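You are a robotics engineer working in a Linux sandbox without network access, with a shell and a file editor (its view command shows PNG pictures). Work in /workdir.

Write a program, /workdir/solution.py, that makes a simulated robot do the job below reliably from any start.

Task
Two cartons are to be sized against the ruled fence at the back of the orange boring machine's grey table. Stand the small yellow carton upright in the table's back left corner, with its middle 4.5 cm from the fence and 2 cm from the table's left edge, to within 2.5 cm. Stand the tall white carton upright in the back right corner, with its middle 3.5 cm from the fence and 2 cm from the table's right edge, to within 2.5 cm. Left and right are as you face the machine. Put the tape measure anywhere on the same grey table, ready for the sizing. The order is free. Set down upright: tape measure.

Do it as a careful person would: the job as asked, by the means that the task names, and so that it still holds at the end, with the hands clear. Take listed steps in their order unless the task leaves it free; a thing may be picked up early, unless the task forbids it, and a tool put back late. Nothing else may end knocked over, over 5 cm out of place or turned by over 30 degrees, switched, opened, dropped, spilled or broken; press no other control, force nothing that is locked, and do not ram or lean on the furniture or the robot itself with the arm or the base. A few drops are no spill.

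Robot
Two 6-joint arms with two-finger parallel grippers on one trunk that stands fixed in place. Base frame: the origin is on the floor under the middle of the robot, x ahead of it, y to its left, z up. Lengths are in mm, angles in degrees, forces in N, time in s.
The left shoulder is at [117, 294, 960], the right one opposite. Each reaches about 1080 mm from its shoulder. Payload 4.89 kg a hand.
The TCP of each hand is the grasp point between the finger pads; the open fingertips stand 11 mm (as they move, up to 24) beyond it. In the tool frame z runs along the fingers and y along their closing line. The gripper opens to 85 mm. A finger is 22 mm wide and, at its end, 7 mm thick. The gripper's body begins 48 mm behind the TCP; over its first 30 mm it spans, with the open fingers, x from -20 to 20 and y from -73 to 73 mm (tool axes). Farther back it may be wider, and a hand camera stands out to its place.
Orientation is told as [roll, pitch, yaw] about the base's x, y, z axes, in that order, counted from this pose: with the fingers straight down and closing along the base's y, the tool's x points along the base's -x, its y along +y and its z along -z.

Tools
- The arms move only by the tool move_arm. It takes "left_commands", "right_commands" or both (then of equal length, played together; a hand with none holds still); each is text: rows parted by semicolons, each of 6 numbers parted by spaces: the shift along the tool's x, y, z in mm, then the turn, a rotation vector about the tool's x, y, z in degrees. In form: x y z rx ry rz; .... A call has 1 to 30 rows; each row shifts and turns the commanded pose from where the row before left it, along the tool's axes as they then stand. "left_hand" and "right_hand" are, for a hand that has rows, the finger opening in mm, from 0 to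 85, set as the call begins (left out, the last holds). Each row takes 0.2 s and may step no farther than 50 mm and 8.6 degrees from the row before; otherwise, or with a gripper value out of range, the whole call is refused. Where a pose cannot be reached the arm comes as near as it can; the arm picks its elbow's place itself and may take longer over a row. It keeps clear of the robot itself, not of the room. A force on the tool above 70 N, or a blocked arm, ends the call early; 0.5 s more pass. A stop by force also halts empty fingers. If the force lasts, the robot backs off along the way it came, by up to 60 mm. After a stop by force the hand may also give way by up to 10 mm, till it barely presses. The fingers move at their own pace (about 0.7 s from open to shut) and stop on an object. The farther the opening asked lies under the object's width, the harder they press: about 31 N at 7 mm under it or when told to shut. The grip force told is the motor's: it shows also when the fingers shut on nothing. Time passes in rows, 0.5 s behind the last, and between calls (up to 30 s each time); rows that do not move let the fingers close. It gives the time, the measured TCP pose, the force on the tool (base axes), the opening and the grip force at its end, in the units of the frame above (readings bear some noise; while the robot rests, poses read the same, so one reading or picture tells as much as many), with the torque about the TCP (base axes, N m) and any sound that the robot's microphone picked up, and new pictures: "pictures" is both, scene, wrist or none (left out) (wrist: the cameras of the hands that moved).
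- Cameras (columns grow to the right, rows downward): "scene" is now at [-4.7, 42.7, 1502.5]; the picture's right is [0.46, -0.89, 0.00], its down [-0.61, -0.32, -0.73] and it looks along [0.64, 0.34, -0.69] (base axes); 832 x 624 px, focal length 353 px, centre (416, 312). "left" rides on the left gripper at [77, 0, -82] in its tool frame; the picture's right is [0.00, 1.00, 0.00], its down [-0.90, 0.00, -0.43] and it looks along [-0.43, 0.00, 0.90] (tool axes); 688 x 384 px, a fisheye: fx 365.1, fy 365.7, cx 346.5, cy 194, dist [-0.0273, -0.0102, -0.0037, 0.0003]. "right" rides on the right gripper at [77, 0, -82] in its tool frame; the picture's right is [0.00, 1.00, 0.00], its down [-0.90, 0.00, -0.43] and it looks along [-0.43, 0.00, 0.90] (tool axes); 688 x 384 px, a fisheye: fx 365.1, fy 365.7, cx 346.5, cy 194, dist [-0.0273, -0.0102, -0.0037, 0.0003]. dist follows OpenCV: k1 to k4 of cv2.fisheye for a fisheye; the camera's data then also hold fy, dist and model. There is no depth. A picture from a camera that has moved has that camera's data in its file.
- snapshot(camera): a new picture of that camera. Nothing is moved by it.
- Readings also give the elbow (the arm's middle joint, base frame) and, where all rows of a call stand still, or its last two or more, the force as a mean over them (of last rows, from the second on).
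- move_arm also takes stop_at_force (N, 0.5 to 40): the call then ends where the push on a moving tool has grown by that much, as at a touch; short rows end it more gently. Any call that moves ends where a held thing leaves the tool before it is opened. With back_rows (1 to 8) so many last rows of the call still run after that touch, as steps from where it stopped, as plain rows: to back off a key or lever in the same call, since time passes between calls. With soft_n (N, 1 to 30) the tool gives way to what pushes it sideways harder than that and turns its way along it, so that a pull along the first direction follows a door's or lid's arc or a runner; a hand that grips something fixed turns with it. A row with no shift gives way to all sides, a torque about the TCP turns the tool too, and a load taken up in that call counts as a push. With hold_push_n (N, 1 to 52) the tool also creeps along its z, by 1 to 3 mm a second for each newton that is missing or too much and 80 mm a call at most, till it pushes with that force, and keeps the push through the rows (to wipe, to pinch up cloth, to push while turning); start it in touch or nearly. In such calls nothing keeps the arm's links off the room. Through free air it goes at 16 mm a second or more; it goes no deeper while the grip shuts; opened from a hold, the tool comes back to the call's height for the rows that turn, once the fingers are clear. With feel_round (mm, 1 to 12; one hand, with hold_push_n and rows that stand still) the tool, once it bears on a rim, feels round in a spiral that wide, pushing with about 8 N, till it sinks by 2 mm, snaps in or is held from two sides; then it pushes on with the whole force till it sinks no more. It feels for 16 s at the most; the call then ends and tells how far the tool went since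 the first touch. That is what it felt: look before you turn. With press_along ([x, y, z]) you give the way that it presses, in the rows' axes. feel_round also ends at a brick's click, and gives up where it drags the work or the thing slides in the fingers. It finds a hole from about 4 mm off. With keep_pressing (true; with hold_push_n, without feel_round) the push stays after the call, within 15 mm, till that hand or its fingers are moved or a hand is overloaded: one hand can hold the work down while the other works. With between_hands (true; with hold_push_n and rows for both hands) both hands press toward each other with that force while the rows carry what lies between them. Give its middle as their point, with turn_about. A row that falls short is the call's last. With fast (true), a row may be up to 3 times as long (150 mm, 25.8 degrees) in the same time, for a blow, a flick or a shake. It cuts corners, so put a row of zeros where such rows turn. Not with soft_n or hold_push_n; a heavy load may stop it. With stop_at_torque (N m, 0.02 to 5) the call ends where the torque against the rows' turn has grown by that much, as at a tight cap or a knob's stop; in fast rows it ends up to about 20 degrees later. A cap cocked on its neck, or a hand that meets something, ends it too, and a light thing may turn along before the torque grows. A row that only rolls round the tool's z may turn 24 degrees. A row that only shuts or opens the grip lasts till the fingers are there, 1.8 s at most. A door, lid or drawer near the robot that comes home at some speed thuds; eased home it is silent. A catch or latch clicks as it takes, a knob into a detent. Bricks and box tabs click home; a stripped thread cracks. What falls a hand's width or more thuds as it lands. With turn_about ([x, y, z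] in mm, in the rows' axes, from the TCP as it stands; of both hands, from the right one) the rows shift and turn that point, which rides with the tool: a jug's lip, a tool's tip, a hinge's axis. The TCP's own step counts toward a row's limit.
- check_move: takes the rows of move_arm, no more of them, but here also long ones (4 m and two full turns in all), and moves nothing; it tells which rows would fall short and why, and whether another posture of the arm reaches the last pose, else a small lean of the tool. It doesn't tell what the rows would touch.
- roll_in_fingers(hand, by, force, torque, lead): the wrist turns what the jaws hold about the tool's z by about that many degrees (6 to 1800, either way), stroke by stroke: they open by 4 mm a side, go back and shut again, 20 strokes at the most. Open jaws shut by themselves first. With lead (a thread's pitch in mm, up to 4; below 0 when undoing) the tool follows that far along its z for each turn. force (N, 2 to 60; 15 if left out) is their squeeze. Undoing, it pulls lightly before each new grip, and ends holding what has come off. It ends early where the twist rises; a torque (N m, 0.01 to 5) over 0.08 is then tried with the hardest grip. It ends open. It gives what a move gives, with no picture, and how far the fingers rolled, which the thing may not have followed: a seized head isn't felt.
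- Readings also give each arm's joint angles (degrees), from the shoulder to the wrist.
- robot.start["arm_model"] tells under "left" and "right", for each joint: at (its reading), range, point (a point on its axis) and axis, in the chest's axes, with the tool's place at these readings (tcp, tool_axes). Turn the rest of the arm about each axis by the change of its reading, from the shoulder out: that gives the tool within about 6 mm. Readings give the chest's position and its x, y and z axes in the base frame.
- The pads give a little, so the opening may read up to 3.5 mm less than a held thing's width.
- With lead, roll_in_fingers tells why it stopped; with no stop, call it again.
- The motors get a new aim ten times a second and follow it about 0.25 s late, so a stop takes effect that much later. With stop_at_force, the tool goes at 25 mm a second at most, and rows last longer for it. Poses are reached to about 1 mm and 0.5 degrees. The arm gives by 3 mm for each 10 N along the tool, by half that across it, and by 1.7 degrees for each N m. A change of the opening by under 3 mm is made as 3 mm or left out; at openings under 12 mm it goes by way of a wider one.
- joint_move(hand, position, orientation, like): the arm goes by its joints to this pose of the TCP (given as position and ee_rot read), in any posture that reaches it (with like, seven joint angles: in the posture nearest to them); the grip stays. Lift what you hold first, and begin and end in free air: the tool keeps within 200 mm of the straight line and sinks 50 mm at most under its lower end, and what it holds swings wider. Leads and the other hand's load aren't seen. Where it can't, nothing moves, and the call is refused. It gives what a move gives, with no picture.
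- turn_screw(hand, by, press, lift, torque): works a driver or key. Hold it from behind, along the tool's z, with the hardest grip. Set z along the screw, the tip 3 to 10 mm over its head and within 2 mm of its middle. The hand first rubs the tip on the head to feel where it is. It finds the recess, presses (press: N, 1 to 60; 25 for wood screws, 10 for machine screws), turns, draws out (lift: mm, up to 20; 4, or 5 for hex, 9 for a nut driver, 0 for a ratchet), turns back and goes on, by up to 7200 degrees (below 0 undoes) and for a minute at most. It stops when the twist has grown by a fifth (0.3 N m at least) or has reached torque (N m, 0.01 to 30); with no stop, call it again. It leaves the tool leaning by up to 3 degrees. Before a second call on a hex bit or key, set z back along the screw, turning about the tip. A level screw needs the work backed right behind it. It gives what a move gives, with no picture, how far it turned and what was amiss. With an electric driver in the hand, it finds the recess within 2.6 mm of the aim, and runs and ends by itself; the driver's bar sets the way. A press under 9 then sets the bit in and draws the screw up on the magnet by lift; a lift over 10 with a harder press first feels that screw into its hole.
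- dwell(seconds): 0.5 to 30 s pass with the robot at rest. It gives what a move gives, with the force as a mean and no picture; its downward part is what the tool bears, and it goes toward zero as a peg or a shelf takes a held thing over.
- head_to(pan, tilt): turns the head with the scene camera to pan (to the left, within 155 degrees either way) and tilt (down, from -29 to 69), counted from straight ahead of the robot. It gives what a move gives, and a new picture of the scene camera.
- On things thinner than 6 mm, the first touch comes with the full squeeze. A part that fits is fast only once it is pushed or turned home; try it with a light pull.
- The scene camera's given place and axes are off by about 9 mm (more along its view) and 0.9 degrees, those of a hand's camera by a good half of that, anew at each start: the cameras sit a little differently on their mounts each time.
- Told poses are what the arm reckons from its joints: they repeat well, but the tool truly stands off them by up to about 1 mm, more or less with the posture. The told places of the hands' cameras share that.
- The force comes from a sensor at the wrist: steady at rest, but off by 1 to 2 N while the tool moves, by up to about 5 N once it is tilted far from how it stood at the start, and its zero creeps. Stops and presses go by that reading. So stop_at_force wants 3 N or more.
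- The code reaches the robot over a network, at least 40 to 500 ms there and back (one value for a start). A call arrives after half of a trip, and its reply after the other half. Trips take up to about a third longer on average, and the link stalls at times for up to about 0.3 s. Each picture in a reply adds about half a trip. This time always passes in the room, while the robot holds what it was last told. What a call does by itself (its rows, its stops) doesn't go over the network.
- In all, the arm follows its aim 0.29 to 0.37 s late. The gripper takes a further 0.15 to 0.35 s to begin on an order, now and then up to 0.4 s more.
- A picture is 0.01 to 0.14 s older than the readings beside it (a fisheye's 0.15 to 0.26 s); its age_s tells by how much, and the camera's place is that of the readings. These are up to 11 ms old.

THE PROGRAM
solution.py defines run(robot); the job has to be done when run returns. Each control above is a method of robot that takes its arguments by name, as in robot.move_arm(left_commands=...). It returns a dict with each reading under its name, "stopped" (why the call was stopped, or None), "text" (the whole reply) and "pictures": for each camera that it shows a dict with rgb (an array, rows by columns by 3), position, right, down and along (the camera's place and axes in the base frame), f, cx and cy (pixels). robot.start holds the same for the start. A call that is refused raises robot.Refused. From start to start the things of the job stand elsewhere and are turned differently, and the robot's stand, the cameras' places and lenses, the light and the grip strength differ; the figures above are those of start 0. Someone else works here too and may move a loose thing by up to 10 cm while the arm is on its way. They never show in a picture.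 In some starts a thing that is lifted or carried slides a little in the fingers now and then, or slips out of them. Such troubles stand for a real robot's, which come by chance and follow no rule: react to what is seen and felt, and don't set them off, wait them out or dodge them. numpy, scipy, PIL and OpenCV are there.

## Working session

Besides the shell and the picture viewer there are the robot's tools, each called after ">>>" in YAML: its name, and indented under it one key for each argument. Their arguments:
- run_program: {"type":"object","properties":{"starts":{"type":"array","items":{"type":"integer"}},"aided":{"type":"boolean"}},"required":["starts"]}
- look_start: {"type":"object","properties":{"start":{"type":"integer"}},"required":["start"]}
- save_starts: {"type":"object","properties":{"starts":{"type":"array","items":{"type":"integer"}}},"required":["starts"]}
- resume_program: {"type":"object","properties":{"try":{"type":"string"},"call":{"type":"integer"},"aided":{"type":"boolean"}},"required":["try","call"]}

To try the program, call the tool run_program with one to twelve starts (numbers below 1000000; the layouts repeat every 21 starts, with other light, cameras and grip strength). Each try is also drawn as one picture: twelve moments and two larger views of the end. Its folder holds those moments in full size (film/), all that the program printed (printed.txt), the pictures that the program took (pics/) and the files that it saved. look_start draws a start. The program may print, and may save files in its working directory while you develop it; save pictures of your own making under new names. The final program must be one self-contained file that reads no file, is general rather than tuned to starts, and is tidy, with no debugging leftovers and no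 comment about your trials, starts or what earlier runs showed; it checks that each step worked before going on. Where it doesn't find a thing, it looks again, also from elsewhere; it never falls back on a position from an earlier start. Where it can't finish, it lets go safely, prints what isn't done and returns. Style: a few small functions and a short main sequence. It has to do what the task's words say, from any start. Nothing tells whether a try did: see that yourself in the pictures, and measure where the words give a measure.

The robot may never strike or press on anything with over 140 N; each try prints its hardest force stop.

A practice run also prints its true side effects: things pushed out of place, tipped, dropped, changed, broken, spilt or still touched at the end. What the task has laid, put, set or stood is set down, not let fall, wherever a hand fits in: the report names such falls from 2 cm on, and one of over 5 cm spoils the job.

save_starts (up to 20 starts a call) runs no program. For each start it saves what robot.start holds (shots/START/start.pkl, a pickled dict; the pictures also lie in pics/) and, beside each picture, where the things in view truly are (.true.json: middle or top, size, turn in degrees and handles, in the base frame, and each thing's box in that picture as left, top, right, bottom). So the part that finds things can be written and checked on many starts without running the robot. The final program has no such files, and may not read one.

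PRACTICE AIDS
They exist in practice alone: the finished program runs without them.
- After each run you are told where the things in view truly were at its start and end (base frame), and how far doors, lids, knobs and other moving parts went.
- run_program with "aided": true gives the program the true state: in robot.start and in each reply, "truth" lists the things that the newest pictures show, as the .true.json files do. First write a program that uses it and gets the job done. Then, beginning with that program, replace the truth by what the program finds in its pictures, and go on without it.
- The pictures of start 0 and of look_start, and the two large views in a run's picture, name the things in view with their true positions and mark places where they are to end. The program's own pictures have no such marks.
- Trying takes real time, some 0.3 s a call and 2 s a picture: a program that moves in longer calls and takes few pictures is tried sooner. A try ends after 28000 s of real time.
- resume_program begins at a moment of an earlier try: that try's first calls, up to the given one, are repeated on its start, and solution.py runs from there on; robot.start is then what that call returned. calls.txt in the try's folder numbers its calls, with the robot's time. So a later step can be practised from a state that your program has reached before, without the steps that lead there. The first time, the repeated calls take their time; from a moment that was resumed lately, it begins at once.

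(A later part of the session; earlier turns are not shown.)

>>> run_program:
  starts: [3005,3012,3019]

```text
start 3005: the program ran to its end; ended at 196 s after 81 calls; force stops 0; side effects: none; picture: runs/020_start3005/film.png
truly, at the start (base frame, mm): bouillon box middle [671.0, 705.0, 896.0], turned 180.0 degrees; hinge borer table top [910.0, 250.0, 900.0], turned -90.0 degrees; sash stop box middle [612.0, 159.0, 927.0], turned 180.0 degrees; tape measure middle [617.0, 375.0, 893.0], turned 103.0 degrees
truly, at the end (base frame, mm): bouillon box middle [981.0, 509.0, 936.0], turned -180.0 degrees; hinge borer table top [910.0, 250.0, 900.0], turned -90.0 degrees; sash stop box middle [988.0, -6.0, 967.0], turned 180.0 degrees; tape measure middle [841.0, 150.0, 933.0], turned -180.0 degrees; cherry cleat middle [675.0, -410.0, 907.0], turned -86.0 degrees; maple cleat middle [675.0, -410.0, 888.0], turned -88.0 degrees; oak cleat middle [675.0, -410.0, 869.0], turned -90.0 degrees
truly, parts that move: hinge borer power switch turns from 0 (shut) to 50 (open) degrees: -0 at the start, -0 to -0 on the way, -0 at the end; hinge borer quill slides from 0 (shut) to 92 (open) mm: -0 at the start, -0 to -0 on the way, -0 at the end; hinge borer bit turns from 0 (shut) to 360 (open) degrees: 0 at the start, 0 to 0 on the way, 0 at the end; hinge borer lever turns from 0 (shut) to 65 (open) degrees: -0 at the start, -0 to -0 on the way, -0 at the end; hinge borer left fence stop slides from 0 (shut) to 140 (open) mm: 55 at the start, 55 to 55 on the way, 55 at the end; hinge borer right fence stop slides from 0 (shut) to 140 (open) mm: 55 at the start, 55 to 55 on the way, 55 at the end; drill press power switch turns from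 0 (shut) to 50 (open) degrees: -0 at the start, -0 to -0 on the way, -0 at the end; butt hinges drawer slides from 0 (shut) to 360 (open) mm: 0 at the start, 0 to 0 on the way, 0 at the end
The white carton stands in its place.
The tape measure stands in its place.
The yellow carton stands in its place.

start 3012: the program ran to its end; ended at 210 s after 105 calls; force stops 0; side effects: none; picture: runs/020_start3012/film.png
truly, at the start (base frame, mm): bouillon box middle [620.0, 253.0, 896.0], turned -180.0 degrees; hinge borer table top [910.0, 250.0, 900.0], turned -90.0 degrees; sash stop box middle [610.0, 34.0, 927.0], turned -180.0 degrees; tape measure middle [630.0, 165.0, 893.0], turned -49.0 degrees; shop rag middle [747.0, -112.0, 861.0], its own corners [[637.0, 3.0, 861.0], [615.0, -194.0, 861.0], [850.0, -222.0, 861.0], [874.0, -24.0, 860.0]], 100% lying open; hinge borer power switch middle [909.0, 200.0, 1167.0], turned to -0.0 degrees (shut 0.0, open 50.0)
truly, at the end (base frame, mm): bouillon box middle [980.0, 508.0, 936.0], turned -180.0 degrees; hinge borer table top [910.0, 250.0, 900.0], turned -90.0 degrees; sash stop box middle [990.0, -6.0, 967.0], turned 180.0 degrees; tape measure middle [840.0, 151.0, 933.0], turned 0.0 degrees; cherry cleat middle [675.0, -410.0, 907.0], turned -86.0 degrees; maple cleat middle [675.0, -410.0, 888.0], turned -88.0 degrees; oak cleat middle [675.0, -410.0, 869.0], turned -90.0 degrees; drill press power switch middle [849.0, -395.0, 1262.0], turned to -0.0 degrees (shut 0.0, open 50.0)
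truly, parts that move: hinge borer power switch turns from 0 (shut) to 50 (open) degrees: -0 at the start, -0 to -0 on the way, -0 at the end; hinge borer quill slides from 0 (shut) to 92 (open) mm: -0 at the start, -0 to -0 on the way, -0 at the end; hinge borer bit turns from 0 (shut) to 360 (open) degrees: 0 at the start, 0 to 0 on the way, 0 at the end; hinge borer lever turns from 0 (shut) to 65 (open) degrees: -0 at the start, -0 to -0 on the way, -0 at the end; hinge borer left fence stop slides from 0 (shut) to 140 (open) mm: 55 at the start, 55 to 55 on the way, 55 at the end; hinge borer right fence stop slides from 0 (shut) to 140 (open) mm: 55 at the start, 55 to 55 on the way, 55 at the end; butt hinges drawer slides from 0 (shut) to 360 (open) mm: 0 at the start, 0 to 0 on the way, 0 at the end; drill press bit turns from 0 (shut) to 360 (open) degrees: 0 at the start, 0 to 0 on the way, 0 at the end
The white carton stands in its place.
The tape measure stands in its place.
The yellow carton stands in its place.

start 3019: the program ran to its end; ended at 201 s after 84 calls; force stops 0; side effects: none; picture: runs/020_start3019/film.png
truly, at the start (base frame, mm): bouillon box middle [808.0, 662.0, 896.0], turned 180.0 degrees; hinge borer table top [910.0, 250.0, 900.0], turned -90.0 degrees; sash stop box middle [634.0, 107.0, 927.0], turned 180.0 degrees; tape measure middle [627.0, 409.0, 893.0], turned 22.0 degrees; hinge borer power switch middle [909.0, 200.0, 1167.0], turned to -0.0 degrees (shut 0.0, open 50.0)
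truly, at the end (base frame, mm): bouillon box middle [978.0, 508.0, 936.0], turned -180.0 degrees; hinge borer table top [910.0, 250.0, 900.0], turned -90.0 degrees; sash stop box middle [993.0, -5.0, 967.0], turned -179.0 degrees; tape measure middle [839.0, 150.0, 933.0], turned 0.0 degrees; cherry cleat middle [675.0, -410.0, 907.0], turned -86.0 degrees; maple cleat middle [675.0, -410.0, 888.0], turned -88.0 degrees; oak cleat middle [675.0, -410.0, 869.0], turned -90.0 degrees
truly, parts that move: hinge borer power switch turns from 0 (shut) to 50 (open) degrees: -0 at the start, -0 to -0 on the way, -0 at the end; hinge borer quill slides from 0 (shut) to 92 (open) mm: -0 at the start, -0 to -0 on the way, -0 at the end; hinge borer bit turns from 0 (shut) to 360 (open) degrees: 0 at the start, 0 to 0 on the way, 0 at the end; hinge borer lever turns from 0 (shut) to 65 (open) degrees: -0 at the start, -0 to -0 on the way, -0 at the end; hinge borer left fence stop slides from 0 (shut) to 140 (open) mm: 55 at the start, 55 to 55 on the way, 55 at the end; hinge borer right fence stop slides from 0 (shut) to 140 (open) mm: 55 at the start, 55 to 55 on the way, 55 at the end; drill press power switch turns from 0 (shut) to 50 (open) degrees: -0 at the start, -0 to -0 on the way, -0 at the end; butt hinges drawer slides from 0 (shut) to 360 (open) mm: 0 at the start, 0 to 0 on the way, 0 at the end
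The white carton stands in its place.
The tape measure stands in its place.
The yellow carton stands in its place.
```

```bash
cd /workdir; for d in runs/020_start*; do echo $d snapshots $(grep -c snapshot $d/calls.txt); done; cmp solution.py dev/final.py && echo final
```

```text
runs/020_start3005 snapshots 25
runs/020_start3012 snapshots 25
runs/020_start3019 snapshots 25
final
```

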